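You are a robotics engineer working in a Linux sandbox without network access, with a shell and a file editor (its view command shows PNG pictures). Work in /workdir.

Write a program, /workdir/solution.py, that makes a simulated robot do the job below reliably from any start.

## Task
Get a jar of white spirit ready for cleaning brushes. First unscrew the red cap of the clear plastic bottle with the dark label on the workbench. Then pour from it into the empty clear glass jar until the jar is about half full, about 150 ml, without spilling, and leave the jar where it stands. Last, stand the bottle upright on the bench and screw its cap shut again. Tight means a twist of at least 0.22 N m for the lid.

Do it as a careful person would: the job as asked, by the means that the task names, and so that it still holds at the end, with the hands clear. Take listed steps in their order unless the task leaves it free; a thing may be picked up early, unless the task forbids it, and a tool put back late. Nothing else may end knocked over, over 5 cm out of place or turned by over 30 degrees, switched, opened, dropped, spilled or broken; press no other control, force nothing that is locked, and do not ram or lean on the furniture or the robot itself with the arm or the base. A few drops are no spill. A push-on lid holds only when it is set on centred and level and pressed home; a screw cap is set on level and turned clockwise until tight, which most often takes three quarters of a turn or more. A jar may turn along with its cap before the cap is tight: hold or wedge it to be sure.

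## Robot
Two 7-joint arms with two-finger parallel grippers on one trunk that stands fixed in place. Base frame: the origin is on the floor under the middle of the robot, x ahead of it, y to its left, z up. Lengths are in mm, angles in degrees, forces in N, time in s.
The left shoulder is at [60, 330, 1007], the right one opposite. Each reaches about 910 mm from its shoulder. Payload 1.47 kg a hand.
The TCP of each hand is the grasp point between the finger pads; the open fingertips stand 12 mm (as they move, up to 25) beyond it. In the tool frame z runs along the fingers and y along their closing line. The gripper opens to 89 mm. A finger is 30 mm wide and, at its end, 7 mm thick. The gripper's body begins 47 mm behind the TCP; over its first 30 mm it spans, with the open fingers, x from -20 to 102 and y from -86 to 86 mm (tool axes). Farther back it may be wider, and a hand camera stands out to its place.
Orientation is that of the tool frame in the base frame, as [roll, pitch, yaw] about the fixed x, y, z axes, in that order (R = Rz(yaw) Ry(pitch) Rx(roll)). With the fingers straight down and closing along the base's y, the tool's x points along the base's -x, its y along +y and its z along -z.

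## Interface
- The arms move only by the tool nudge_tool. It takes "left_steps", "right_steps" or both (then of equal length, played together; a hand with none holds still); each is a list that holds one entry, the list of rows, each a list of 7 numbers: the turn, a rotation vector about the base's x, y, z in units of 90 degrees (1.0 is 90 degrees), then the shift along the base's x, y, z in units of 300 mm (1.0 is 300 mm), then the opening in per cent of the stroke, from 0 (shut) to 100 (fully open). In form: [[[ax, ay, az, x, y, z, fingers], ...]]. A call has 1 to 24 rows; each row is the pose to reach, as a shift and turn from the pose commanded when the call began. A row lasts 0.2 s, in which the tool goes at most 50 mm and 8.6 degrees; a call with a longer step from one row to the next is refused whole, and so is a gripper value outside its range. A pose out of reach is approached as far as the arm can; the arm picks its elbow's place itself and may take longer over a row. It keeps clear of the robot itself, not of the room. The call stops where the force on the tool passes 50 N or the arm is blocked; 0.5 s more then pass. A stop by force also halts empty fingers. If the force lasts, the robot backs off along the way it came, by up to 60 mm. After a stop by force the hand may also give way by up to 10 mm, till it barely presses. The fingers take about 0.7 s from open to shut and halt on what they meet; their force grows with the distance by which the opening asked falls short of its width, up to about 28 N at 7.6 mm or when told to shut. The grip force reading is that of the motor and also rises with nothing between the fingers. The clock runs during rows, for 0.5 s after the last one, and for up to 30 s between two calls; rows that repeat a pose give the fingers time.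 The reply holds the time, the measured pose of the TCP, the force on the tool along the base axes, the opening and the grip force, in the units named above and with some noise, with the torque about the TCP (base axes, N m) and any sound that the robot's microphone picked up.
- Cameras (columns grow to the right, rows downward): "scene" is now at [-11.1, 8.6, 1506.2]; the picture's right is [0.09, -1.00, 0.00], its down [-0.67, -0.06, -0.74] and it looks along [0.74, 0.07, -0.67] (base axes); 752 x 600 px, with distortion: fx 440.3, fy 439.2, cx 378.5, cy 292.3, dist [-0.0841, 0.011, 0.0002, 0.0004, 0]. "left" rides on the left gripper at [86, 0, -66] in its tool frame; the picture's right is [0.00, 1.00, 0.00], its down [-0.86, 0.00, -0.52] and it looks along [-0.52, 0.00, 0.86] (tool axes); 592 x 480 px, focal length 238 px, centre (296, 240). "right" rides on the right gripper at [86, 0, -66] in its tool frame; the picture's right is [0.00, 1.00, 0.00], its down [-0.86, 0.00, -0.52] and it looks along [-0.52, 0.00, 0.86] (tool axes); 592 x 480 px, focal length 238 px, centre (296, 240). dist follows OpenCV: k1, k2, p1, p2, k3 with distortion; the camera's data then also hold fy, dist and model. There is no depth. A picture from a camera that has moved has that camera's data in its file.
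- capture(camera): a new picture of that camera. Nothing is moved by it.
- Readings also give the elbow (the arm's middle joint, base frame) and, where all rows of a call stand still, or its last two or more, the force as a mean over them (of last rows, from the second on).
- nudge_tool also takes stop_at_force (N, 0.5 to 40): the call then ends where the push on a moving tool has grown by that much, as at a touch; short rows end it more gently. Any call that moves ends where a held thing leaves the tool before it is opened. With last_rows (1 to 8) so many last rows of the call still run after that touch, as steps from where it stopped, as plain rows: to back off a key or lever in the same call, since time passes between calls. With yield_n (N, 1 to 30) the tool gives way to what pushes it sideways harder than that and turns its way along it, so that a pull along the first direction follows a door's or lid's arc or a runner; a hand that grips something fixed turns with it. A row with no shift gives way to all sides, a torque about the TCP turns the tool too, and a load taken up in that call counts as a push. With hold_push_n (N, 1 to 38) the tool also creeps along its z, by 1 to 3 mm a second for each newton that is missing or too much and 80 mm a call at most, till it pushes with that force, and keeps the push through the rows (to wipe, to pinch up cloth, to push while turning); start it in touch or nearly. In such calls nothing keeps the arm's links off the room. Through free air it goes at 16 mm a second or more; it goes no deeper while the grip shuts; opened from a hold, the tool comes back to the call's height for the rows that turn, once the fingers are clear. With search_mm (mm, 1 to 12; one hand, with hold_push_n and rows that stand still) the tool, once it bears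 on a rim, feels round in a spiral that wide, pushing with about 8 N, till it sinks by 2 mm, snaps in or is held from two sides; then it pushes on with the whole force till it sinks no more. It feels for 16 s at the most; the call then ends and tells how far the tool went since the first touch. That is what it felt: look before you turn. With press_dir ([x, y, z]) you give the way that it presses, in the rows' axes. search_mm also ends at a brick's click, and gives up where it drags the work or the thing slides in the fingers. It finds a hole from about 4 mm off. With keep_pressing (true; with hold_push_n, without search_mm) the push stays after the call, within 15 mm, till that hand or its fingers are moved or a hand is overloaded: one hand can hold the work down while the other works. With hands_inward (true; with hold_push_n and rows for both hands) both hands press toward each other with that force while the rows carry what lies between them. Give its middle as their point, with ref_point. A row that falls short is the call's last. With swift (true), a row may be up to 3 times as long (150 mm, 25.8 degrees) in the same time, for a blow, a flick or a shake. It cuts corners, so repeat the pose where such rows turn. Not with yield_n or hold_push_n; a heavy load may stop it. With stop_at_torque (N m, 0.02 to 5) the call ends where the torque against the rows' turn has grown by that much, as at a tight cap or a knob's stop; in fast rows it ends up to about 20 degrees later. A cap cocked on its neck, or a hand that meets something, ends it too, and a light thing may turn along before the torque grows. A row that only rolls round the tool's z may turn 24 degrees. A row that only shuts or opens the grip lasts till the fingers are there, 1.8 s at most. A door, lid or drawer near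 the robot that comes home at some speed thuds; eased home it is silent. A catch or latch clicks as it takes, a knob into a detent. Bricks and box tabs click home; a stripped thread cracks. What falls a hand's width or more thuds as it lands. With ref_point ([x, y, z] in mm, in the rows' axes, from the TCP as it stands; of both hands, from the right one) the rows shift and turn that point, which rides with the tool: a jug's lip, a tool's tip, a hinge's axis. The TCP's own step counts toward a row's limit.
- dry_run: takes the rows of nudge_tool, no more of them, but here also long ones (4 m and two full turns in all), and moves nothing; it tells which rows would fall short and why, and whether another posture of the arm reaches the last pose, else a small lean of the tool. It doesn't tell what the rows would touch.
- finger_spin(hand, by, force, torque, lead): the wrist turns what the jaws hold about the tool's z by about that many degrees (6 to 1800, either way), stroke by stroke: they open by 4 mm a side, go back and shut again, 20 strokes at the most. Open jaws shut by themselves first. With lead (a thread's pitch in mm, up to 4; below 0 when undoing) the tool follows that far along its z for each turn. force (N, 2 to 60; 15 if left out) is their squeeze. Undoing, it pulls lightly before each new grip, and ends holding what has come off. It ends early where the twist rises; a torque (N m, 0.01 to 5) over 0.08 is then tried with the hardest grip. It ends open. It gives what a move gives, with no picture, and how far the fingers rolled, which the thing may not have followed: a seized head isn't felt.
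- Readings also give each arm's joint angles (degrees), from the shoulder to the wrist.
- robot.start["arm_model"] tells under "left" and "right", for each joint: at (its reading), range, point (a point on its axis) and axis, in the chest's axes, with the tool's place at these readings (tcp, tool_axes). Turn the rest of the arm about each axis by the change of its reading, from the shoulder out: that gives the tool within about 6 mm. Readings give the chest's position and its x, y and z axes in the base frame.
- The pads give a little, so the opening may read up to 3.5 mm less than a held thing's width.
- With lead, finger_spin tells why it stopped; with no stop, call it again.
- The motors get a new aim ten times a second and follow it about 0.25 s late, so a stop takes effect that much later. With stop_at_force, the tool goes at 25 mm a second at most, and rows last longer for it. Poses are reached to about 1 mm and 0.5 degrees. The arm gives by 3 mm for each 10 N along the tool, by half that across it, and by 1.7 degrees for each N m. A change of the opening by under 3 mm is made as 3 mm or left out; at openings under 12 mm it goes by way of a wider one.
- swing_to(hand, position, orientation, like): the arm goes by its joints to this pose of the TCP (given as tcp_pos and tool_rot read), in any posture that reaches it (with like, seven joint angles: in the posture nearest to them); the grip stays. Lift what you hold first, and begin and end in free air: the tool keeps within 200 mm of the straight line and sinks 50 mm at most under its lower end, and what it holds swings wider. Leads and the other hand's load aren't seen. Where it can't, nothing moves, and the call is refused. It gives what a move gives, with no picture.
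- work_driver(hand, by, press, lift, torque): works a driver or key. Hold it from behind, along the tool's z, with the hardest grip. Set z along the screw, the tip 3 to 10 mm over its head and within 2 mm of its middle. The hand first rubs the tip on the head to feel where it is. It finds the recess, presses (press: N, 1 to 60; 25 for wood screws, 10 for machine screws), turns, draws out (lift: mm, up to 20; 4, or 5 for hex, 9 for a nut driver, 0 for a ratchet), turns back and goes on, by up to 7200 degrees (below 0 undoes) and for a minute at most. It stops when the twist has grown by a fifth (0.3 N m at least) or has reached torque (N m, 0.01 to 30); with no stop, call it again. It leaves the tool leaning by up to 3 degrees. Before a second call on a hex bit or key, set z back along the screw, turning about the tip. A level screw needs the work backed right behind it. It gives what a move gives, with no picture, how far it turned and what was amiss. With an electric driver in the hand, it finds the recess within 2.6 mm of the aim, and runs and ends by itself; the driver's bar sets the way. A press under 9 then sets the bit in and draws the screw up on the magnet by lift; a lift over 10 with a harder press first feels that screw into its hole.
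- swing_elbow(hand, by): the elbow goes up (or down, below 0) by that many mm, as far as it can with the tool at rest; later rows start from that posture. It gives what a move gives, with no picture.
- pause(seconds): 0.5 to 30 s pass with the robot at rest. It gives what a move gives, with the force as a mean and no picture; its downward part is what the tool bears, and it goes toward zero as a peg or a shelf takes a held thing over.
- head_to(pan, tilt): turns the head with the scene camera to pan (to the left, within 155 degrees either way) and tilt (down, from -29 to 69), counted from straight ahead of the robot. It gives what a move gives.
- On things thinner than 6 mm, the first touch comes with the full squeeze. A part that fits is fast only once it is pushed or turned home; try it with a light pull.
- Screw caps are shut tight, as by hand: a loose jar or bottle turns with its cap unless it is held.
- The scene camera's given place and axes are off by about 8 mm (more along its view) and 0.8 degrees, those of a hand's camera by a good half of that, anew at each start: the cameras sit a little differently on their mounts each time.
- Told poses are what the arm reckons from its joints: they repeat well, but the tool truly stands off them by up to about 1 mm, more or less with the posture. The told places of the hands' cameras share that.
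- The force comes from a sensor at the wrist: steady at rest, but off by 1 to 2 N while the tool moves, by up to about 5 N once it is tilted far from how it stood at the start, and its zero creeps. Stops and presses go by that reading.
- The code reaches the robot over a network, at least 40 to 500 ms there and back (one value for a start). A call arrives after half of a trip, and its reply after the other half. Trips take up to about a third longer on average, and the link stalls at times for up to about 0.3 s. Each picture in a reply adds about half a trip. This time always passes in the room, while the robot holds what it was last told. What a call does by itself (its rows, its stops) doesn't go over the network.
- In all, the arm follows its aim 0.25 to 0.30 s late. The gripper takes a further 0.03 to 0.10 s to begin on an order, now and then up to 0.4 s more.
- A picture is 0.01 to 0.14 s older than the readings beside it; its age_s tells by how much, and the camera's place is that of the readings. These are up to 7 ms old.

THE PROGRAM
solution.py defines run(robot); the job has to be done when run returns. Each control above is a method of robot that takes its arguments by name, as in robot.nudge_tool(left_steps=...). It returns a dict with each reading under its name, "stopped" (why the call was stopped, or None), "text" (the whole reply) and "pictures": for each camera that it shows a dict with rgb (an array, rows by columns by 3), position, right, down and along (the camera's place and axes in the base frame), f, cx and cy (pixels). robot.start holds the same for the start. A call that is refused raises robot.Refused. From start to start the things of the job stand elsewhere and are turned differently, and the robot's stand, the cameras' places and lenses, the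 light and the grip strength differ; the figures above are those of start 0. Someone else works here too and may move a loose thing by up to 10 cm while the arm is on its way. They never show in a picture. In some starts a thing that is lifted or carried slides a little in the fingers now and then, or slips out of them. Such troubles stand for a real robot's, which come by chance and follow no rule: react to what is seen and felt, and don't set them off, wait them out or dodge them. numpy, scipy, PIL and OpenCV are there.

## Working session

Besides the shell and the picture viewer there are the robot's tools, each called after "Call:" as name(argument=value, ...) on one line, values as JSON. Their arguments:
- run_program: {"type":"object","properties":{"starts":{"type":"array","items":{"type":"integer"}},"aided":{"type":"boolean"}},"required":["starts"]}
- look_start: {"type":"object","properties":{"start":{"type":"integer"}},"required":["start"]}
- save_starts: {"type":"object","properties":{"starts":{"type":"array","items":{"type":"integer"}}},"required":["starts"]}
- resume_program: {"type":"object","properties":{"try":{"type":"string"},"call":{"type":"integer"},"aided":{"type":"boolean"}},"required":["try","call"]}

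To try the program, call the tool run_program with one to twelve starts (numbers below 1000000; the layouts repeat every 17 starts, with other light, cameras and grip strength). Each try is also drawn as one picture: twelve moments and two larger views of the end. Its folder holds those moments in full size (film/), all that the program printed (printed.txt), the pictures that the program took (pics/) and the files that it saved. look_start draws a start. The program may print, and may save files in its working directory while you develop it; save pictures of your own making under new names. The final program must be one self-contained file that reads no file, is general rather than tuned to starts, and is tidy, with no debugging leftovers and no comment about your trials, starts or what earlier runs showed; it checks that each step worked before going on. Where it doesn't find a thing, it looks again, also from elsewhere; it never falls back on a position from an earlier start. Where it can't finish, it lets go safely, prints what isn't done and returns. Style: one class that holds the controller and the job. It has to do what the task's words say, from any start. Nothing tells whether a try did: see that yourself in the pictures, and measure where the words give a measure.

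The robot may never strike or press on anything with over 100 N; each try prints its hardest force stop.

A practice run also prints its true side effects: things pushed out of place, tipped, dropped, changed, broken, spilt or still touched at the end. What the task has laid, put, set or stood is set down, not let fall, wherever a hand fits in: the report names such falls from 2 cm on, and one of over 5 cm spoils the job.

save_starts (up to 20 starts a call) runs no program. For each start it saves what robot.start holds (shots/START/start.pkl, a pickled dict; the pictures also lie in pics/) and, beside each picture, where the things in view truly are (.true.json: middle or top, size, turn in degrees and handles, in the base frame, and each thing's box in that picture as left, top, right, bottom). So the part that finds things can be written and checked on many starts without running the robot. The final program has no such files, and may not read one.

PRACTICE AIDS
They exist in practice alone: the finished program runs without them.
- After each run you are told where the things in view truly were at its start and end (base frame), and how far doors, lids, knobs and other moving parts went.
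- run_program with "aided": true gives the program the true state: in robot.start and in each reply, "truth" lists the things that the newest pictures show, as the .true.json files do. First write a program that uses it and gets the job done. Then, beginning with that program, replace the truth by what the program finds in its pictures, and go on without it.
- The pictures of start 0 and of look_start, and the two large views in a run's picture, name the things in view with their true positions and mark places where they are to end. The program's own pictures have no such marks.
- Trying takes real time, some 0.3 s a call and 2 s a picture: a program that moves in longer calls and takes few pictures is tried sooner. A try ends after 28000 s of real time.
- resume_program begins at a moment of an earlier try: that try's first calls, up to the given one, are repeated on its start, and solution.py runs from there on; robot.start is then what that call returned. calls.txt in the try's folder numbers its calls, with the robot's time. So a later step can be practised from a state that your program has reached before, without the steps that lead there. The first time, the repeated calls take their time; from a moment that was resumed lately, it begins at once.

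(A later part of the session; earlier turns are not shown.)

```bash
cd /workdir; sed -n 275,330p dev/p_job.py; cat dev/p_log.py
```

```text
        self.roll_wrist("right", wrist)
        in_hand = self.cap_offset(self.look("right"))
        seated = self.bottle + offset - (0 if in_hand is None else tool @ (in_hand - self.cap_in_hand))
        self.move("right", (seated + 30 * UP, tool), (seated + 15 * UP, tool), speed=80)
        self.move("right", (seated - 6 * UP, tool), speed=10, stop_at_force=3)
        if self.holds("right", CAP_WIDTH) and self.aims["right"][0][2] > seated[2] + 4:
            self.move("right", wait=0.6, hold_push_n=8, search_mm=search)
        if not self.holds("right", CAP_WIDTH) or self.aims["right"][0][2] > seated[2] + 5:
            self.move("right", (seated + 45 * UP, tool), speed=60)
            return False
        self.carried["right"] = None
        self.grip("right", CAP_OPENING)
        self.move("right", (self.bottle + offset, tool), speed=60)
        return True

    def screw_cap(self):
        """Turn the seated cap tight. Tells whether it has gone all the way down its thread."""
        rolled = 0.0
        for _ in range(2):
            reply = self.spin_cap(720, force=30, torque=TIGHT_TORQUE)
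            rolled += reply["fingers rolled"]
            if reply["stopped"]:
                break
        height = self.cap_height()
        return "torque asked for" in (reply["stopped"] or "") and rolled > 180 and height is not None and height < 5

    def close_bottle(self):
        """Stand the bottle under the cap and screw the cap tight, starting afresh where it doesn't go home."""
        for search in (4, 6, 8):
            if not self.holds("right", CAP_WIDTH):
                self.regain_cap()
            self.stand_bottle()
            if self.seat_cap(search) and self.screw_cap():
                return
        raise RuntimeError("the cap does not screw home")

    # ------------------------------------------------------------------ a cap that has slipped

    def spare_spot(self):
        """A bare place for the cap near the right arm, clear of the jar, the bottle and the left arm."""
        clear = np.minimum(passing_distance(self.bottle, self.shoulders["left"], self.spots), span(self.spots - self.jar))
        crowding = np.maximum(190 - clear, 0) + np.maximum(45 - self.room, 0)
        return np.r_[self.spots[(span(self.spots - self.shoulders["right"]) + 100 * crowding).argmin(), :2], self.bench]

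    def at_loose_cap(self, foot, back=0.0):
        """The right hand's pose for the cap on the bench: slanted if it lies far, else with its back to a near jar."""
        line = foot - self.shoulders["right"]
        if span(line) > 630:
            tool = facing(bearing(line), 50)
        else:
            tool = facing(bearing(foot - self.jar if span(foot - self.jar) < 160 else line), 90)
        return foot + LOOSE_GRIP * UP - back * tool[:, 2], tool

    def find_cap(self):
        for views in self.lookouts():
            for view in views:


# ---- development logging (not part of the final program)
import time as _time, pickle as _pickle
np.set_printoptions(precision=1, suppress=True, linewidth=250)
class Logged(WhiteSpiritJob):
    n = 0
    def call(self, name, **kw):
        t0 = _time.time(); before = self.state.get("time", 0); self.n += 1
        try: r = super().call(name, **kw)
        except Exception as e:
            self.n -= 1; print("REFUSED", name, e); raise
        hand = kw.get("hand") or next((h for h in HANDS if f"{h}_steps" in kw), "left" if name == "pause" else None)
        s = self.state; line = f"#{self.n} [{_time.time()-t0:.0f}s] t={s['time']} {name} {hand or kw.get('camera','')}"
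        if name == "dry_run": line += " " + r["text"][-300:].replace("\n", " | ")
        elif hand:
            line += f" p={s[hand+'_tcp_pos']} F={r.get(hand+'_mean force') or s[hand+'_contact_force']} w={s['left_grip_width']}/{s['right_grip_width']} q={np.round(s[hand+'_joint angles']).astype(int).tolist()}"
            extra = {k: v for k, v in r.items() if not k.startswith(("left_", "right_", "chest", "head", "stopped")) and k not in ("text", "pictures", "truth", "time") and "joints allow" not in k}
            if r["stopped"]: line += " STOP: " + r["stopped"].split("; the commanded")[0]
            if extra: line += f" {extra}"
        if r.get("truth") and name == "capture":
            line += " TRUE " + " ".join(f"{t['name'][-6:].strip()}={[int(v) for v in t['centre']]}/{t.get('tilt')}" for t in r["truth"] if t['name'][-3:] in ('tle', 'jar', 'lid'))
        print(line, flush=True); return r
def _trace(name, show):
    def f(self, *a, **k):
        r = getattr(WhiteSpiritJob, name)(self, *a, **k); print("   ", name, show(self, r), flush=True); return r
    setattr(Logged, name, f)
_trace("survey", lambda s, r: (s.bottle, s.jar, list(s.mounts)))
_trace("check_bottle", lambda s, r: (s.bottle, round(float(r[1]), 1)))
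_trace("grip_body", lambda s, r: (s.bottle, s.azimuth))
_trace("track_jar", lambda s, r: (r, s.jar))
_trace("aim_scene_camera", lambda s, r: bool(r))
_trace("find_neck", lambda s, r: (bool(r), s.bottle))
_trace("find_cap", lambda s, r: r)
_trace("pick_cap", lambda s, r: bool(r))
_trace("lift_bottle", lambda s, r: (round(s.contents), round(float(s.spilling_tilt(s.contents)), 1)))
_trace("find_mouth", lambda s, r: (bool(r), s.mouth))
_trace("plan_pour", lambda s, r: s.pour_way)
for _n in ("choose_station", "way_round_jar", "cap_offset", "watch_jar"): _trace(_n, lambda s, r: r)
_trace("seen_amount", lambda s, r: (r if r is None else round(float(r), 1), "tilt", round(float(s.tilt), 1)))
_trace("fill", lambda s, r: (round(float(s.amount), 1), r))
_trace("cap_height", lambda s, r: r)
_trace("seat_cap", lambda s, r: r)
_trace("screw_cap", lambda s, r: r)
_trace("shows_wall", lambda s, r: bool(r))
def run(robot):
    warnings.filterwarnings("ignore", message="Gimbal lock")
    print("real start", _time.strftime("%H:%M:%S")); job = Logged(robot)
    exec(DEV_MAIN, dict(globals(), job=job, robot=robot))
    print("real end", _time.strftime("%H:%M:%S"), " " * 1500)
```

```bash
cd /workdir; cat dev/p_see.py
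```

```text
    # ------------------------------------------------------------------ cameras

    def view_of(self, camera, picture):
        """A picture with its camera's place and axes, corrected for the way it sits on its mount."""
        axes = np.array([picture["right"], picture["down"], picture["along"]], float)
        shift, twist = self.mounts.get(camera, (np.zeros(3), np.eye(3)))
        return dict(picture, camera=camera, position=picture["position"] + shift @ axes, axes=twist @ axes)

    def look(self, camera):
        return self.view_of(camera, self.call("capture", camera=camera)["pictures"][camera])

    @staticmethod
    def project(view, points):
        local = (points - view["position"]) @ view["axes"].T
        flat = local[..., :2] / np.maximum(local[..., 2:], 1.0)
        if view.get("dist") is not None:
            square = np.minimum((flat ** 2).sum(-1, keepdims=True), 3.0)
            flat = flat * (1 + view["dist"][0] * square + view["dist"][1] * square ** 2)
        return flat * [view["f"], view.get("fy", view["f"])] + [view["cx"] - 0.5, view["cy"] - 0.5]

    def sample(self, view, image, points):
        """The image's values at a two-dimensional array of points; zero outside the picture."""
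        pixels = self.project(view, points).astype(np.float32)
        return cv2.remap(image, pixels[..., 0], pixels[..., 1], cv2.INTER_LINEAR)

    def calibrate(self, hand, picture):
        """Find how a hand's camera sits on its mount from the outline of the open fingers."""
        told = self.view_of(None, picture)
        tcp, tool = self.pose(hand)
        points, ahead = [], []
        for side in (1, -1):
            for first, last, count in FINGER_EDGES:
                piece = np.linspace(first, last, count) * [1, side, 1]
                points.append(piece)
                ahead.append(piece + 0.01 * side * (piece[-1] - piece[0]))
        points, ahead = (tcp + np.vstack(p) @ tool.T for p in (points, ahead))
        along = self.project(told, ahead) - self.project(told, points)
        outward = along[:, ::-1] * [-1, 1] / np.linalg.norm(along, axis=1, keepdims=True)
        red = cv2.GaussianBlur(picture["rgb"][..., 0].astype(np.float32), (0, 0), 0.7)

        def value(pixels):
            return map_coordinates(red, [pixels[..., 1], pixels[..., 0]], order=1, mode="nearest")

        def outline(mount):
            twist = Rotation.from_rotvec(mount[3:], degrees=True).as_matrix()
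            return self.project(dict(told, axes=twist @ told["axes"]), points - mount[:3] @ told["axes"])

        steps = np.arange(-18, 18.1, 1.5)
        shifts = np.stack(np.meshgrid(steps, steps, steps), -1).reshape(-1, 3)
        pixels = self.project(told, points - (shifts @ told["axes"])[:, None])
        outer, inner = value(pixels + 2.5 * outward), value(pixels - 2.5 * outward)
        mount = np.r_[shifts[((outer - inner) / (outer + inner + 20)).mean(1).argmax()], 0, 0, 0]
        offsets = np.arange(-4, 4.01, 0.25)
        for _ in range(2):
            pixels = outline(mount)
            profile = value(pixels[:, None] + offsets[:, None] * outward[:, None])
            slope = np.maximum(np.gradient(profile, axis=1), 0) ** 2 + 1e-6
            edge = pixels + (slope @ offsets / slope.sum(1))[:, None] * outward
            clear = profile[:, -1] > 1.5 * profile[:, 0] + 25
            fit = least_squares(lambda m: np.r_[((outline(m) - edge) * outward).sum(1)[clear], 2 * m[3:]],
                                mount, loss="soft_l1", f_scale=0.5)
            mount = fit.x
        if clear.mean() > 0.7 and np.median(np.abs(fit.fun)) < 0.6:
            self.mounts[hand] = mount[:3], Rotation.from_rotvec(mount[3:], degrees=True).as_matrix()

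    # ------------------------------------------------------------------ finding the bottle

    @staticmethod
    def redness(view):
        """How strongly red each pixel is, whatever white glare lies on it; zero away from pure reds."""
        red, green, blue = cv2.split(cv2.GaussianBlur(view["rgb"].astype(np.float32), (0, 0), 0.6))
        strength = red - green - 0.5 * np.abs(green - blue)
        pure = (strength > 0.17 * red + 10) & (green - blue < 0.42 * (red - green))
        return np.maximum(strength, 0) * cv2.dilate(pure.astype(np.uint8), np.ones((5, 5), np.uint8))

    @staticmethod
    def woodiness(view):
        red, green, blue = cv2.split(cv2.medianBlur(view["rgb"], 3).astype(np.float32))
        wood = (red > 70) & (green > 0.6 * red) & (green < 1.05 * red) & (blue < 0.55 * red)
        return wood.astype(np.float32)

    @staticmethod
    def extents(pixels):
        """How far a set of pixels reaches in each of 16 directions."""
        return (pixels @ circle(16)[:, :2].T).max(0)

    def red_patches(self, view, thinnest=0.0):
        """The extents of all red patches, each with its edge where the red has faded by half.

        Slivers under so many pixels high, such as show through the bottle's neck, are left out.
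        """
        red, around = self.redness(view), np.ones((5, 5), np.uint8)
        mask = (red > np.maximum(0.5 * cv2.dilate(red, around), 10)).astype(np.uint8)
        if thinnest:
            mask = cv2.morphologyEx(mask, cv2.MORPH_OPEN, np.ones((int(thinnest) | 1, 3), np.uint8))
        count, labels = cv2.connectedComponents(cv2.dilate(mask, around))
        pixels, labels = np.argwhere(mask)[:, ::-1], labels[mask > 0]
        return [self.extents(pixels[labels == label]) + 0.9 for label in range(1, count) if (labels == label).sum() >= 40]

    def fit_outline(self, sightings, outline, guess, slack, axes=None):
        """Place a round red thing so that it fits the patches in (view, extents) sightings.

        The guess of its foot may be off by slack along each of the axes, the first of which is the
        thing's own; without them it stands upright. Gives the foot and the misfit.
        """
        axes = facing(0, 0) if axes is None else axes
        shape = np.vstack([height * UP + radius * heading(np.linspace(-half, half, 33) - 90)
                           for height, radius, half in outline]) @ np.roll(axes, -1, axis=1).T
        compass = circle(16)[:, :2]

        def misfits(x):
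            parts = []
            for (view, patch), (bloat, *aim) in zip(sightings, x[3:].reshape(-1, 3)):
                loose = (5.0 if view["camera"] == "scene" else 1.5) * (len(sightings) > 1)
                pixels = np.clip(self.project(view, guess + axes @ x[:3] + shape), -0.9, view["rgb"].shape[1::-1])
                parts.append(self.extents(pixels) + 0.5 * bloat + loose * compass @ aim - patch)
            return np.concatenate(parts)

        x = np.zeros(3 + 3 * len(sightings))
        for loss in ("linear", "soft_l1"):
            x = least_squares(lambda x: np.r_[misfits(x), x[:3] / slack, x[3:]], x, loss=loss, f_scale=0.7).x
        size = np.mean([patch[0] + patch[8] for _, patch in sightings])
        return guess + axes @ x[:3], np.sqrt(np.mean(misfits(x) ** 2)) / (0.5 + 0.015 * size)

    def spot_red(self, view, outline, guess, slack, axes=None):
        """The foot of a round red thing within twice the slack of a guess, and its sighting; or two Nones."""
        best, least, limits = (None, None), np.inf, [0.0]
        if axes is not None:
            distance = np.linalg.norm(guess + outline[0][0] * axes[:, 0] - view["position"])
            limits = np.array([0.6, 0.85, 1.1]) * min((outline[-1][0] - outline[0][0]) * view["f"] / distance, 13)
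        for patch in (patch for thinnest in limits for patch in self.red_patches(view, thinnest)):
            foot, misfit = self.fit_outline([(view, patch)], outline, guess, np.array(slack), axes)
            stray = np.linalg.norm(foot - guess) / max(slack)
            if misfit < 1.5 and stray < 2 and misfit + 0.4 * stray < least:
                best, least = (foot, (view, patch)), misfit + 0.4 * stray
        return best

    def shows_label(self, view, foot):
        """Whether something other than bare bench stands where the bottle's label would be."""
        points = foot + np.linspace(50, 120, 15)[None, :, None] * UP
        return self.sample(view, self.woodiness(view), points).mean() < 0.4

    def search_bottle(self, views):
        """The foot of a capped bottle that at least two of the views agree on, or None."""
        found = []
        for view in views:
            for patch in self.red_patches(view):
                ray = np.r_[((patch[0] - patch[8]) / 2 - view["cx"]) / view["f"],
                            ((patch[4] - patch[12]) / 2 - view["cy"]) / view["f"], 1] @ view["axes"]
                cap = view["position"] + ray * view["f"] * CAP_WIDTH / (patch[:8] + patch[8:]).min()
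                foot, misfit = self.fit_outline([(view, patch)], CAPPED_OUTLINE, cap - 232 * UP, 300)
                if misfit < 1.5 and self.shows_label(view, foot):
                    found.append((view, patch, foot, misfit))
        best, best_score = None, 1.0
        for _, _, foot, _ in found:
            near = {id(v): (v, p) for v, p, f, _ in sorted(found, key=lambda s: -s[3])
                    if np.linalg.norm(f - foot) < 0.2 * np.linalg.norm(f - v["position"])}
            foot, misfit = self.fit_outline(list(near.values()), CAPPED_OUTLINE, foot, 300)
            if misfit < 1.5 and len(near) - misfit / 2 > best_score and span(foot) < 1100:
                best, best_score = foot, len(near) - misfit / 2
        return best

    # ------------------------------------------------------------------ finding the jar and the bench

    def level_grid(self, middle, half_x, half_y, step, height):
        x, y = np.meshgrid(np.arange(-half_x, half_x + 0.1, step), np.arange(-half_y, half_y + 0.1, step))
        return np.stack([x + middle[0], y + middle[1], np.full_like(x, self.bench + height)], -1)

    def rim_scores(self, view, grid):
        """How clearly a thin dark ring of the rim's size shows on bare bench round each grid point."""
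        step = grid[0, 1, 0] - grid[0, 0, 0]
        grey = view["rgb"][..., :2].mean(-1, dtype=np.float32)
        light = cv2.GaussianBlur(np.log(self.sample(view, grey, grid) + 10), (0, 0), 1.5 / step)
        wood = self.sample(view, self.woodiness(view), grid)

        def at(image, offset):
            shift = np.array([[1, 0, -offset[0] / step], [0, 1, -offset[1] / step]])
            return cv2.warpAffine(image, shift, image.shape[::-1])

        lines = []
        for way in circle(24):
            inner, outer = (RIM_RADIUS - 7) * way, (RIM_RADIUS + 7) * way
            dip = np.minimum(at(light, inner), at(light, outer)) - at(light, RIM_RADIUS * way)
            lines.append(np.tanh(np.maximum(dip, 0) / 0.15) * at(wood, inner) * at(wood, outer))
        return np.mean(lines, axis=0)

    def spot_jar(self, view, near, reach):
        """The jar's foot within reach of a point and how clearly it shows, from one view."""
        grid = self.level_grid(near, reach + 42, reach + 42, 1.0, RIM_HEIGHT)
        scores = cv2.GaussianBlur(self.rim_scores(view, grid), (0, 0), 1.0)[42:-42, 42:-42]
        return grid[42:-42, 42:-42].reshape(-1, 3)[scores.argmax()] - RIM_HEIGHT * UP, scores.max()

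    def track_jar(self, view, slack):
        """Where this view shows the jar, or None. Follows the jar if it has moved by more than slack."""
        for reach, least in ((130, 0.33), (14, 0.18)):
            foot, score = self.spot_jar(view, self.jar, reach)
            if score > least:
                if span(foot - self.jar) > slack:
                    self.jar = foot
                return foot
        return None

    def aim_scene_camera(self, view, reach):
        """Turn the head's camera on its mount so that it sees the jar where a hand's camera does."""
        foot, score = self.spot_jar(view, self.jar, reach)
        if score > 0.3:
            seen, true = (view["axes"] @ (p + RIM_HEIGHT * UP - view["position"]) for p in (foot, self.jar))
            twist = Rotation.align_vectors([seen], [true])[0].as_matrix()
            self.mounts["scene"] = np.zeros(3), twist @ self.mounts.get("scene", (0, np.eye(3)))[1]
        return score > 0.3

    def search_jar(self, views):
        """The jar's foot anywhere within the arms' reach, or None."""
        grid = self.level_grid((720, 0), 380, 760, 2.0, RIM_HEIGHT)
        votes = np.zeros(grid.shape[:2], np.float32)
        for view in views:
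            width = 45 if view["camera"] == "scene" else 11
            votes += cv2.dilate(np.maximum(self.rim_scores(view, grid) - 0.1, 0), np.ones((width, width), np.uint8))
        near = grid.reshape(-1, 3)[cv2.blur(votes, (9, 9)).argmax()]
        foot, score = max((self.spot_jar(view, near, 25) for view in views if view["camera"] != "scene"),
                          key=lambda spot: spot[1])
        return foot if score > 0.33 else None

    def shows_wall(self, view, foot):
        """Whether the white arms leave this view of the jar's near wall free, with some room to spare."""
        arc = (JAR_RADIUS + 10) * heading(bearing(view["position"] - foot) + np.arange(-60, 61, 10))
        white = (view["rgb"][..., 2] > 0.7 * view["rgb"][..., 0]).astype(np.float32)
        return self.sample(view, white, foot + arc + np.arange(0, 70, 8)[:, None, None] * UP).mean() < 0.03

    def seen_amount(self, view, foot, expected):
        """The millilitres in the jar, from the dark near edge of the liquid's surface, or None.

        The farther an edge lies from the expected amount, the clearer it has to be.
        """
        light = np.log(cv2.GaussianBlur(view["rgb"][..., 0].astype(np.float32), (0, 0), 0.6) + 10)
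        levels = np.arange(JAR_FLOOR + 3, 82, 0.5)
        amounts = (levels - JAR_FLOOR) * np.pi * JAR_INNER_RADIUS ** 2 / 1000
        arc = JAR_INNER_RADIUS * heading(bearing(view["position"] - foot) + np.arange(-40, 41, 5))
        below, above = (self.sample(view, light, foot + arc + (levels[:, None, None] + gap) * UP) for gap in (-2, 2))
        contrast = np.clip(below - above, -0.1, 0.12).mean(1)
        scores = contrast - 0.0005 * np.maximum(np.abs(amounts - expected) - 15, 0)
        best = scores.argmax()
        if scores[best] < 0.04:
            return None
        edge = np.maximum(contrast - 0.6 * contrast[best], 0) * (np.abs(levels - levels[best]) < 4)
        return np.average(amounts, weights=edge)

    def map_bench(self, views):
        """Work out how far each point lies from the bench's edge and from other things on it."""
        grid = self.level_grid((700, -50), 350, 550, 5.0, 0)
        wood = np.max([cv2.blur(self.sample(view, self.woodiness(view), grid), (5, 5)) for view in views], axis=0)
        bare = (wood > 0.5) | (span(grid - self.bottle) < 45) | (span(grid - self.jar) < 45)
        room = 5.0 * cv2.distanceTransform(np.pad(bare, 1).astype(np.uint8), cv2.DIST_L2, 5)[1:-1, 1:-1]
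        self.spots, self.room = grid[::2, ::2].reshape(-1, 3), room[::2, ::2].ravel()
```

```bash
cd /workdir; wc runs/014_start17/printed.txt; cut -c1-220 runs/014_start17/printed.txt | head -120; cat /tmp/res17.txt /tmp/drop.txt /tmp/tail.txt
```

```text
  315  4685 32340 runs/014_start17/printed.txt
real start 15:59:00
#1 [3s] t=151.1 capture scene TRUE bottle=[711, 122, 1051]/15 sh jar=[646, 0, 834]/0 lid=[652, -231, 1070]/0
    aim_scene_camera True
#2 [3s] t=151.1 capture scene TRUE bottle=[711, 122, 1051]/15 sh jar=[646, 0, 834]/0 lid=[652, -231, 1070]/0
#3 [3s] t=151.1 capture right TRUE bottle=[711, 122, 1051]/15 sh jar=[646, 0, 834]/0 lid=[652, -231, 1070]/0
#4 [3s] t=153.8 nudge_tool right p=[651.7, -231.3, 1079.9] F=[-0.54, 0.11, -0.24] w=72.7/53.3 q=[-25, 43, 69, 58, -40, 101, -162] {'heard': 'thud'}
#5 [3s] t=155.4 nudge_tool right p=[651.8, -231.2, 1079.9] F=[-0.55, 0.14, -0.23] w=72.7/0.0 q=[-25, 43, 69, 58, -40, 101, -162]
#6 [6s] t=157.9 nudge_tool left p=[679.3, 399.6, 1189.7] F=[-0.2, 2.0, -2.5] w=72.7/0.0 q=[53, 52, -99, 120, -32, -67, 78]
#7 [4s] t=159.7 nudge_tool right p=[651.9, -231.1, 1079.8] F=[-0.54, -0.02, -0.24] w=72.7/53.3 q=[-25, 43, 69, 58, -40, 101, -162]
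#8 [7s] t=162.9 nudge_tool right p=[651.5, -231.7, 1080.2] F=[-0.5, -0.1, 0.0] w=72.7/53.3 q=[-14, 32, 39, 60, -20, 94, 11]
#9 [9s] t=166.0 nudge_tool right p=[520.5, -279.4, 1189.8] F=[0.7, -2.1, -1.3] w=72.7/88.9 q=[-32, -33, 24, 123, 37, 55, -40]
#10 [2s] t=166.0 capture right TRUE bottle=[688, 399, 1153]/15 sh jar=[646, 0, 834]/0 lid=[647, -238, 791]/0
#11 [3s] t=166.0 capture scene TRUE bottle=[688, 399, 1153]/15 sh jar=[646, 0, 834]/0 lid=[647, -238, 791]/0
    find_cap [ 649.1 -240.3  780.4]
#12 [8s] t=170.4 nudge_tool right p=[648.8, -241.0, 956.9] F=[-0.3, 0.2, -0.4] w=72.7/52.9 q=[-25, 32, 45, 85, -23, 73, 14]
#13 [2s] t=170.4 capture right TRUE bottle=[688, 399, 1153]/15 sh jar=[646, 0, 834]/0 lid=[647, -238, 791]/0
#14 [10s] t=175.9 nudge_tool right p=[647.7, -238.3, 865.7] F=[-0.4, 0.0, 0.0] w=72.7/52.9 q=[-24, 36, 41, 93, -27, 61, 16]
#15 [3s] t=175.9 capture right TRUE bottle=[688, 399, 1153]/15 sh jar=[646, 0, 834]/0 lid=[647, -238, 791]/0
#16 [7s] t=179.5 nudge_tool right p=[648.7, -238.3, 805.2] F=[-0.5, 0.1, -0.1] w=72.7/52.9 q=[-22, 42, 39, 95, -31, 54, 19]
#17 [3s] t=180.9 nudge_tool right p=[648.8, -238.1, 805.3] F=[-0.5, 0.17, -0.11] w=72.7/33.8 q=[-22, 42, 39, 95, -31, 54, 19]
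DEV face [ 80.3  83.9  99.  121.2]
    pick_cap False
#18 [8s] t=183.5 nudge_tool right p=[651.1, -232.4, 1080.5] F=[-0.2, 0.1, -0.2] w=72.7/33.8 q=[-17, 33, 44, 60, -22, 94, 11]
#19 [3s] t=183.5 capture scene TRUE bottle=[688, 399, 1153]/15 sh jar=[646, 0, 834]/0 lid=[650, -232, 1066]/0
    track_jar (array([646. ,  -1. , 781.3]), array([645. ,  -1. , 781.3]))
#20 [13s] t=188.3 nudge_tool left p=[495.6, -115.9, 1084.5] F=[0.6, 1.6, -3.6] w=72.7/33.8 q=[113, 74, -96, 133, -11, -57, 82]
#21 [3s] t=188.3 capture left TRUE bottle=[501, -120, 1046]/13 sh jar=[646, 0, 834]/0 lid=[650, -233, 1066]/0
    find_mouth (True, array([ 80.2,   1.1, -21.9]))
#22 [8s] t=191.7 nudge_tool left p=[528.9, -142.3, 979.6] F=[0.7, 1.6, -3.3] w=72.7/33.8 q=[106, 88, -83, 124, 7, -56, 82]
#23 [2s] t=191.7 capture left TRUE bottle=[534, -147, 941]/13 sh jar=[646, 0, 834]/0 lid=[650, -233, 1066]/0
    find_mouth (True, array([ 81.2,   1. , -21.8]))
#24 [7s] t=194.5 nudge_tool left p=[617.0, -209.5, 952.7] F=[0.7, 1.2, -3.6] w=72.7/33.8 q=[88, 94, -83, 94, 11, -44, 81]
#25 [6s] t=196.2 nudge_tool left p=[617.3, -209.5, 947.2] F=[0.7, 1.2, -1.3] w=72.7/33.8 q=[88, 94, -83, 94, 12, -44, 80] STOP: stopped in row 5 (left hand): the force on the tool changed by as much as was asked
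#26 [3s] t=197.6 nudge_tool left p=[617.4, -209.7, 947.1] F=[0.69, 1.43, -1.18] w=88.6/33.8 q=[88, 94, -83, 94, 12, -44, 80]
#27 [3s] t=199.5 nudge_tool left p=[617.2, -209.4, 946.3] F=[0.66, 1.45, -1.1] w=88.6/33.8 q=[88, 94, -83, 94, 12, -44, 80]
#28 [3s] t=200.9 nudge_tool left p=[573.6, -175.7, 946.4] F=[0.5, 1.2, -1.5] w=88.6/33.8 q=[97, 92, -80, 109, 12, -51, 79]
#29 [2s] t=200.9 capture left TRUE bottle=[641, -228, 901]/0 sh jar=[646, 0, 834]/0 lid=[649, -232, 1066]/0
    find_neck (True, array([ 637.9, -227.6,  780.7]))
#30 [3s] t=202.7 nudge_tool left p=[593.9, -193.8, 910.3] F=[0.7, 1.4, -2.0] w=88.6/33.8 q=[93, 98, -80, 100, 17, -47, 80]
#31 [2s] t=202.7 capture left TRUE bottle=[641, -228, 901]/0 sh jar=[646, 0, 834]/0 lid=[650, -233, 1066]/0
    find_neck (True, array([ 639.3, -228.8,  780.4]))
#32 [4s] t=204.9 nudge_tool left p=[639.2, -228.2, 910.0] F=[0.9, 1.8, -1.3] w=88.6/33.8 q=[82, 99, -83, 82, 18, -39, 77]
#33 [5s] t=207.0 nudge_tool left p=[639.1, -227.8, 910.1] F=[0.76, 1.97, 0.16] w=73.1/33.8 q=[82, 99, -83, 82, 18, -39, 77]
#34 [2s] t=207.0 capture left TRUE bottle=[641, -229, 902]/0 sh jar=[646, 0, 834]/0 lid=[649, -232, 1066]/0
    find_neck (True, array([ 638.9, -231.1,  780.8]))
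#35 [4s] t=208.7 nudge_tool right p=[638.3, -232.0, 1065.4] F=[-0.3, 0.3, -0.5] w=73.1/33.8 q=[-21, 29, 45, 70, -20, 89, 11]
#36 [8s] t=211.5 nudge_tool right p=[638.5, -231.1, 1048.4] F=[-0.3, 0.3, 0.3] w=73.1/33.8 q=[-22, 29, 45, 73, -20, 86, 11] STOP: stopped in row 10 (right hand): the force on the tool changed by as much as was asked
#37 [4s] t=213.0 nudge_tool right p=[638.6, -231.1, 1048.4] F=[-0.3, 0.37, 0.02] w=73.1/53.3 q=[-22, 29, 45, 73, -20, 86, 11]
#38 [3s] t=214.4 nudge_tool right p=[638.6, -231.6, 1105.1] F=[-0.2, 0.1, -0.3] w=73.1/53.3 q=[-16, 31, 43, 59, -21, 97, 11]
#39 [3s] t=215.8 nudge_tool right p=[639.1, -231.1, 1080.6] F=[-0.3, 0.2, -0.4] w=73.1/53.3 q=[-18, 29, 44, 66, -20, 92, 11]
#40 [3s] t=216.8 nudge_tool right p=[639.1, -231.1, 1080.7] F=[-0.22, 0.26, -0.39] w=73.1/53.3 q=[-19, 29, 44, 66, -20, 92, 11]
#41 [3s] t=217.9 nudge_tool right p=[639.2, -231.4, 1080.6] F=[-0.2, 0.0, -0.2] w=73.1/53.3 q=[-18, 29, 42, 66, -19, 91, 20]
#42 [2s] t=217.9 capture right TRUE bottle=[641, -229, 902]/0 sh jar=[646, 0, 834]/0 lid=[633, -234, 1027]/36
    cap_height None
#43 [3s] t=219.6 nudge_tool left p=[639.3, -227.7, 924.1] F=[0.9, 1.5, -3.9] w=73.1/53.3 q=[83, 97, -82, 83, 16, -40, 77]
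#44 [8s] t=222.5 nudge_tool left p=[519.5, -139.0, 1058.6] F=[0.7, 1.6, -3.8] w=73.1/53.3 q=[108, 75, -90, 126, -6, -54, 79] {'heard': 'thud'}
#45 [3s] t=223.8 pause left p=[519.8, -138.6, 1058.1] F=[0.8, 1.75, -3.72] w=73.1/53.3 q=[108, 75, -90, 126, -6, -55, 79]
    lift_bottle (263, 89.3)
#46 [12s] t=227.7 nudge_tool left p=[680.0, 401.5, 1189.3] F=[0.3, 1.8, -2.4] w=73.1/53.3 q=[53, 49, -98, 120, -33, -66, 75]
#47 [4s] t=228.8 nudge_tool right p=[639.2, -231.6, 1080.7] F=[-0.16, 0.1, -0.24] w=73.1/53.3 q=[-18, 29, 42, 66, -19, 91, 19]
#48 [3s] t=230.0 nudge_tool right p=[639.3, -231.5, 1080.6] F=[-0.3, 0.1, -0.4] w=73.1/53.3 q=[-18, 29, 42, 66, -19, 91, 20]
#49 [7s] t=232.4 nudge_tool right p=[519.7, -280.6, 1190.0] F=[0.7, -2.2, -1.5] w=73.1/88.9 q=[-31, -33, 24, 123, 37, 54, -40]
#50 [2s] t=232.4 capture right TRUE bottle=[692, 401, 1154]/6 sh jar=[646, 0, 834]/0
#51 [3s] t=232.4 capture scene TRUE bottle=[693, 401, 1154]/6 sh jar=[646, 0, 834]/0
#52 [9s] t=236.7 swing_to right p=[520.3, -59.3, 1230.4] F=[0.5, -2.1, -1.2] w=73.1/88.9 q=[-79, 31, 128, 105, -37, 56, 20]
#53 [3s] t=238.1 head_to 
#54 [2s] t=238.1 capture right TRUE bottle=[693, 401, 1154]/6 sh jar=[646, 0, 834]/0
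#55 [3s] t=238.1 capture scene TRUE bottle=[693, 401, 1154]/6 sh jar=[646, 0, 834]/0
#56 [5s] t=240.8 swing_to right p=[519.8, -450.2, 1230.7] F=[0.5, -2.3, -1.7] w=73.1/88.9 q=[-127, 50, 135, 117, -40, 56, 9]
#57 [3s] t=242.3 head_to 
#58 [2s] t=242.3 capture right TRUE bottle=[692, 401, 1154]/6 sh jar=[646, 0, 834]/0
#59 [3s] t=242.3 capture scene TRUE bottle=[692, 401, 1154]/6 sh jar=[646, 0, 834]/0
#60 [7s] t=246.0 swing_to right p=[639.9, -201.0, 1199.8] F=[0.5, -1.6, -1.3] w=73.1/88.9 q=[-71, 29, 102, 92, -32, 59, 7]
#61 [2s] t=247.4 head_to 
#62 [2s] t=247.4 capture right TRUE bottle=[693, 401, 1154]/6 sh jar=[646, 0, 834]/0
#63 [3s] t=247.4 capture scene TRUE bottle=[693, 401, 1154]/6 sh jar=[646, 0, 834]/0
Not done: fetching the cap, as the cap is not seen on the bench.
#64 [3s] t=250.2 nudge_tool right p=[640.1, -200.0, 1199.6] F=[0.55, -1.82, -1.37] w=73.1/88.9 q=[-71, 29, 102, 92, -32, 59, 7]
#65 [2s] t=251.3 nudge_tool right p=[639.8, -200.1, 1199.6] F=[0.6, -2.0, -1.1] w=73.1/88.9 q=[-72, 26, 101, 92, -29, 58, 18]
#66 [4s] t=253.3 nudge_tool right p=[520.1, -279.3, 1190.5] F=[0.5, -2.2, -1.4] w=73.1/88.9 q=[-109, 50, 136, 122, -44, 58, 18]
#67 [2s] t=254.7 nudge_tool left p=[680.0, 400.9, 1189.9] F=[0.34, 1.91, -2.66] w=73.1/88.9 q=[53, 49, -98, 120, -33, -65, 75]
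#68 [2s] t=255.8 nudge_tool right p=[520.1, -279.0, 1190.0] F=[0.66, -2.18, -1.55] w=73.1/88.9 q=[-109, 50, 136, 122, -44, 58, 18]
#69 [2s] t=257.0 nudge_tool right p=[520.1, -279.2, 1189.9] F=[0.9, -2.2, -1.6] w=73.1/88.9 q=[-109, 49, 136, 122, -43, 58, 19]
#70 [2s] t=258.4 nudge_tool right p=[520.2, -279.0, 1190.0] F=[0.3, -2.3, -1.4] w=73.1/88.9 q=[-109, 50, 136, 122, -44, 58, 18]
#71 [2s] t=258.4 capture right TRUE bottle=[693, 400, 1155]/6 sh jar=[646, 0, 834]/0
#72 [3s] t=258.4 capture scene TRUE bottle=[693, 400, 1155]/6 sh jar=[646, 0, 834]/0
#73 [5s] t=261.4 swing_to right p=[521.1, -61.7, 1230.1] F=[0.3, -2.5, -0.8] w=73.1/88.9 q=[-82, 29, 129, 106, -34, 55, 18]
#74 [2s] t=262.8 head_to 
#75 [2s] t=262.8 capture right TRUE bottle=[693, 401, 1154]/6 sh jar=[646, 0, 834]/0
#76 [3s] t=262.8 capture scene TRUE bottle=[693, 401, 1154]/6 sh jar=[646, 0, 834]/0
#77 [5s] t=265.6 swing_to right p=[520.3, -451.9, 1230.0] F=[0.5, -2.1, -1.7] w=73.1/88.9 q=[-127, 50, 135, 117, -40, 56, 9]
#78 [2s] t=267.1 head_to 
#79 [2s] t=267.1 capture right TRUE bottle=[693, 401, 1154]/6 sh jar=[646, 0, 834]/0
#80 [3s] t=267.1 capture scene TRUE bottle=[693, 401, 1154]/6 sh jar=[646, 0, 834]/0
#81 [6s] t=270.8 swing_to right p=[639.7, -201.4, 1199.2] F=[0.4, -2.0, -1.2] w=73.1/88.9 q=[-71, 29, 102, 92, -33, 59, 8]
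#82 [2s] t=272.2 head_to 
#83 [2s] t=272.2 capture right TRUE bottle=[693, 401, 1154]/6 sh jar=[646, 0, 834]/0
#84 [3s] t=272.2 capture scene TRUE bottle=[693, 401, 1154]/6 sh jar=[646, 0, 834]/0
Not done: fetching the cap, as the cap is not seen on the bench.
#85 [3s] t=275.0 nudge_tool right p=[640.0, -200.1, 1199.8] F=[0.45, -1.96, -1.16] w=73.1/88.9 q=[-70, 29, 102, 92, -33, 59, 8]
#86 [2s] t=276.2 nudge_tool right p=[639.8, -200.2, 1199.5] F=[0.3, -1.7, -1.3] w=73.1/88.9 q=[-72, 27, 101, 93, -29, 58, 18]
#87 [3s] t=278.1 nudge_tool right p=[520.1, -279.2, 1191.0] F=[0.7, -2.5, -1.6] w=73.1/88.9 q=[-108, 50, 136, 122, -44, 59, 17]
#88 [2s] t=279.5 nudge_tool left p=[680.3, 401.2, 1189.3] F=[0.12, 1.81, -2.53] w=73.1/88.9 q=[53, 49, -97, 120, -33, -65, 75]
#89 [2s] t=280.6 nudge_tool right p=[520.1, -278.5, 1190.9] F=[0.47, -2.39, -1.43] w=73.1/88.9 q=[-108, 50, 136, 122, -44, 59, 17]
#90 [2s] t=281.8 nudge_tool right p=[520.4, -278.4, 1190.9] F=[0.8, -2.3, -1.3] w=73.1/88.9 q=[-109, 50, 136, 122, -43, 58, 20]
#91 [2s] t=283.2 nudge_tool right p=[520.1, -278.7, 1190.8] F=[0.5, -2.1, -1.3] w=73.1/88.9 q=[-108, 50, 136, 122, -44, 59, 17]
#92 [2s] t=283.2 capture right TRUE bottle=[693, 401, 1154]/6 sh jar=[646, 0, 834]/0
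#93 [3s] t=283.2 capture scene TRUE bottle=[693, 401, 1154]/6 sh jar=[646, 0, 834]/0
#94 [5s] t=286.2 swing_to right p=[519.7, -60.7, 1230.3] F=[0.4, -2.0, -1.1] w=73.1/88.9 q=[-82, 30, 129, 105, -34, 56, 18]
#95 [2s] t=287.6 head_to 
#96 [2s] t=287.6 capture right TRUE bottle=[693, 401, 1154]/6 sh jar=[646, 0, 834]/0
#97 [2s] t=287.6 capture scene TRUE bottle=[693, 401, 1154]/6 sh jar=[646, 0, 834]/0
#98 [5s] t=291.0 swing_to right p=[521.1, -449.1, 1230.4] F=[1.0, -2.1, -1.8] w=73.1/88.9 q=[-127, 50, 135, 117, -40, 56, 9]
#99 [2s] t=292.6 head_to 
#100 [2s] t=292.6 capture right TRUE bottle=[693, 401, 1154]/6 sh jar=[646, 0, 834]/0
#101 [3s] t=292.6 capture scene TRUE bottle=[693, 401, 1154]/6 sh jar=[646, 0, 834]/0
#102 [7s] t=296.3 swing_to right p=[640.1, -200.7, 1199.7] F=[0.4, -1.8, -1.3] w=73.1/88.9 q=[-71, 29, 102, 92, -32, 59, 7]
#103 [2s] t=297.7 head_to 
#104 [2s] t=297.7 capture right TRUE bottle=[693, 400, 1155]/6 sh jar=[646, 0, 834]/0
#105 [3s] t=297.7 capture scene TRUE bottle=[693, 400, 1155]/6 sh jar=[646, 0, 834]/0
job.mounts = {'left': (np.array([-1.19, 0.31, 5.53]), np.array([[0.99999, 0.00441, 0.00099], [-0.00439, 0.9999, -0.0131], [-0.00105, 0.0131, 0.99991]])),'right': (np.array([3.66, -1.48, 5.8]), np.array([[0.99997, -0.00577, -0.00479], [0.00576, 0.99998, -0.00202], [0.0048, 0.00199, 0.99999]]))}
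job.bench = 781.3; job.bottle = np.array([651.2, -232.4, 780.4]); job.jar = np.array([645., -1, 781.3]); job.azimuth = -37.43; job.empty_force = 1.31
job.pour_way = (-17.93, 22); job.amount = 153.6; job.mouth = np.array([82., 1, -24])
job.cap_way = (np.array([651.7, -231.7, 1035.1]) - job.bottle, job.aims["right"][1], -162); job.cap_in_hand = np.array([.4, .3, .3])
job.carried = {"left": BODY_GRIP, "right": LOOSE_GRIP}; job.openings = {"left": 0., "right": 0.}
v = job.look("scene"); job.aim_scene_camera(v, 60); job.map_bench([job.look("scene"), job.look("right")])
job.grip("right", 60.); job.grip("right", 0.); job.carried["right"] = None
closed = job.attempt("closing the bottle", job.close_bottle, tries=3)
for hand in HANDS[::-1]: job.attempt("clearing", lambda: job.withdraw(hand))
print("closed", closed)
```

```bash
cd /workdir; ls runs/014_start17/ runs/014_start17/pics | head -60; cut -c1-200 runs/014_start17/printed.txt | tail -30; cat dev/mont.py
```

```text
runs/014_start17/:
calls.txt
film
film.png
pics
printed.txt
solution.py

runs/014_start17/pics:
122_scene.json
122_scene.png
123_scene.json
123_scene.png
124_scene.json
124_scene.png
125_right.json
125_right.png
133_right.json
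133_right.png
134_scene.json
134_scene.png
136_right.json
136_right.png
139_right.json
139_right.png
143_scene.json
143_scene.png
145_left.json
145_left.png
147_left.json
147_left.png
154_left.json
154_left.png
156_left.json
156_left.png
160_left.json
160_left.png
169_right.json
169_right.png
178_right.json
178_right.png
179_scene.json
179_scene.png
182_right.json
182_right.png
183_scene.json
183_scene.png
186_right.json
186_right.png
187_scene.json
187_scene.png
190_right.json
190_right.png
191_scene.json
191_scene.png
199_right.json
199_right.png
200_scene.json
200_scene.png
203_right.json
#261 [3s] t=480.3 capture scene TRUE bottle=[693, 401, 1155]/6 sh jar=[646, 0, 834]/0
#262 [5s] t=483.4 swing_to right p=[520.0, -60.8, 1230.1] F=[0.1, -2.2, -1.3] w=73.1/88.9 q=[-82, 30, 129, 106, -34, 55, 17]
#263 [3s] t=484.7 head_to 
#264 [2s] t=484.7 capture right TRUE bottle=[693, 401, 1155]/6 sh jar=[646, 0, 834]/0
#265 [3s] t=484.7 capture scene TRUE bottle=[693, 401, 1155]/6 sh jar=[646, 0, 834]/0
#266 [5s] t=487.4 swing_to right p=[520.2, -452.2, 1229.8] F=[0.5, -2.2, -1.9] w=73.1/88.9 q=[-127, 50, 135, 117, -40, 56, 9]
#267 [3s] t=488.9 head_to 
#268 [2s] t=488.9 capture right TRUE bottle=[693, 401, 1155]/6 sh jar=[646, 0, 834]/0
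#269 [3s] t=488.9 capture scene TRUE bottle=[693, 401, 1155]/6 sh jar=[646, 0, 834]/0
#270 [5s] t=491.8 swing_to right p=[640.5, -201.8, 1200.2] F=[-0.1, -1.6, -1.4] w=73.1/88.9 q=[-71, 29, 102, 92, -33, 59, 7]
#271 [2s] t=493.2 head_to 
#272 [2s] t=493.2 capture right TRUE bottle=[693, 401, 1155]/6 sh jar=[646, 0, 834]/0
#273 [3s] t=493.2 capture scene TRUE bottle=[693, 401, 1155]/6 sh jar=[646, 0, 834]/0
Not done: fetching the cap, as the cap is not seen on the bench.
#274 [4s] t=496.0 nudge_tool right p=[639.4, -200.6, 1200.3] F=[0.34, -2.07, -1.23] w=73.1/88.9 q=[-71, 29, 102, 92, -33, 59, 7]
#275 [2s] t=497.1 nudge_tool right p=[639.7, -199.8, 1199.5] F=[0.3, -1.7, -1.0] w=73.1/88.9 q=[-72, 26, 101, 93, -29, 58, 18]
#276 [4s] t=499.1 nudge_tool right p=[519.0, -278.3, 1190.0] F=[0.7, -2.0, -1.6] w=73.1/88.9 q=[-109, 50, 136, 122, -44, 58, 18]
Not done: closing the bottle, as the cap is lost.
#277 [2s] t=500.3 nudge_tool right p=[519.2, -278.3, 1190.1] F=[0.64, -2.09, -1.32] w=73.1/88.9 q=[-108, 50, 136, 122, -44, 58, 18]
#278 [2s] t=501.4 nudge_tool right p=[519.7, -278.4, 1190.0] F=[0.4, -2.4, -1.4] w=73.1/88.9 q=[-109, 49, 136, 122, -43, 58, 20]
#279 [2s] t=502.8 nudge_tool right p=[519.5, -278.5, 1190.0] F=[0.4, -2.1, -1.5] w=73.1/88.9 q=[-108, 50, 136, 122, -44, 58, 18]
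#280 [11s] t=508.5 nudge_tool left p=[680.2, 402.0, 1122.8] F=[0.3, 2.6, -3.3] w=73.1/88.9 q=[50, 55, -90, 125, -23, -71, 70]
#281 [11s] t=514.0 nudge_tool left p=[680.1, 401.6, 1055.4] F=[0.0, 2.4, -3.2] w=73.1/88.9 q=[46, 62, -82, 127, -13, -76, 67]
#282 [10s] t=519.6 nudge_tool left p=[680.1, 401.0, 988.8] F=[0.2, 2.5, -3.1] w=73.1/88.9 q=[43, 69, -73, 127, -3, -80, 64]
#283 [8s] t=524.5 nudge_tool left p=[680.5, 400.9, 938.5] F=[0.5, 2.0, -1.9] w=73.1/88.9 q=[40, 75, -66, 125, 4, -82, 62] STOP: stopped in row 21 (left hand): the force on the tool changed by as much 
#284 [3s] t=525.9 nudge_tool left p=[680.5, 400.9, 938.5] F=[0.14, 2.23, -1.2] w=88.9/88.9 q=[40, 75, -66, 125, 4, -82, 62]
#285 [2s] t=527.2 nudge_tool left p=[609.9, 400.5, 938.2] F=[0.4, 2.5, -1.1] w=88.9/88.9 q=[44, 73, -66, 138, 5, -92, 62]
#286 [4s] t=530.4 nudge_tool left p=[679.2, 400.5, 1188.9] F=[0.2, 2.7, -1.1] w=88.9/88.9 q=[53, 50, -98, 120, -33, -66, 75]
closed False
real end 16:14:28                                                                                                                                                                                       
import sys,glob
from PIL import Image, ImageDraw
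def mont(files,out='/tmp/a.png',cols=3,scale=1.0,crop=None):
    ims=[Image.open(f).convert('RGB') for f in files]
    if crop: ims=[i.crop(crop) for i in ims]
    w=int(min(i.width for i in ims)*scale); h=int(min(i.height for i in ims)*scale)
    M=Image.new('RGB',(w*cols,h*((len(ims)+cols-1)//cols)))
    for k,(i,f) in enumerate(zip(ims,files)):
        i=i.resize((w,h),Image.LANCZOS); ImageDraw.Draw(i).text((3,3),f.split('/')[-1],fill=(0,255,255)); M.paste(i,(w*(k%cols),h*(k//cols)))
    M.save(out)
if __name__=='__main__':
    import argparse
    a=argparse.ArgumentParser(); a.add_argument('f',nargs='+'); a.add_argument('-o',default='/tmp/a.png'); a.add_argument('-c',type=int,default=3); a.add_argument('-s',type=float,default=1); a.add_argument('-k')
    a=a.parse_args(); mont(a.f,a.o,a.c,a.s,tuple(map(int,a.k.split(','))) if a.k else None)
```

```bash
cd /workdir; python3 dev/mont.py runs/014_start17/pics/{133_right,136_right,139_right,143_scene,160_left,169_right}.png -c 3 -s 1.0
```

```text
(no output)
```

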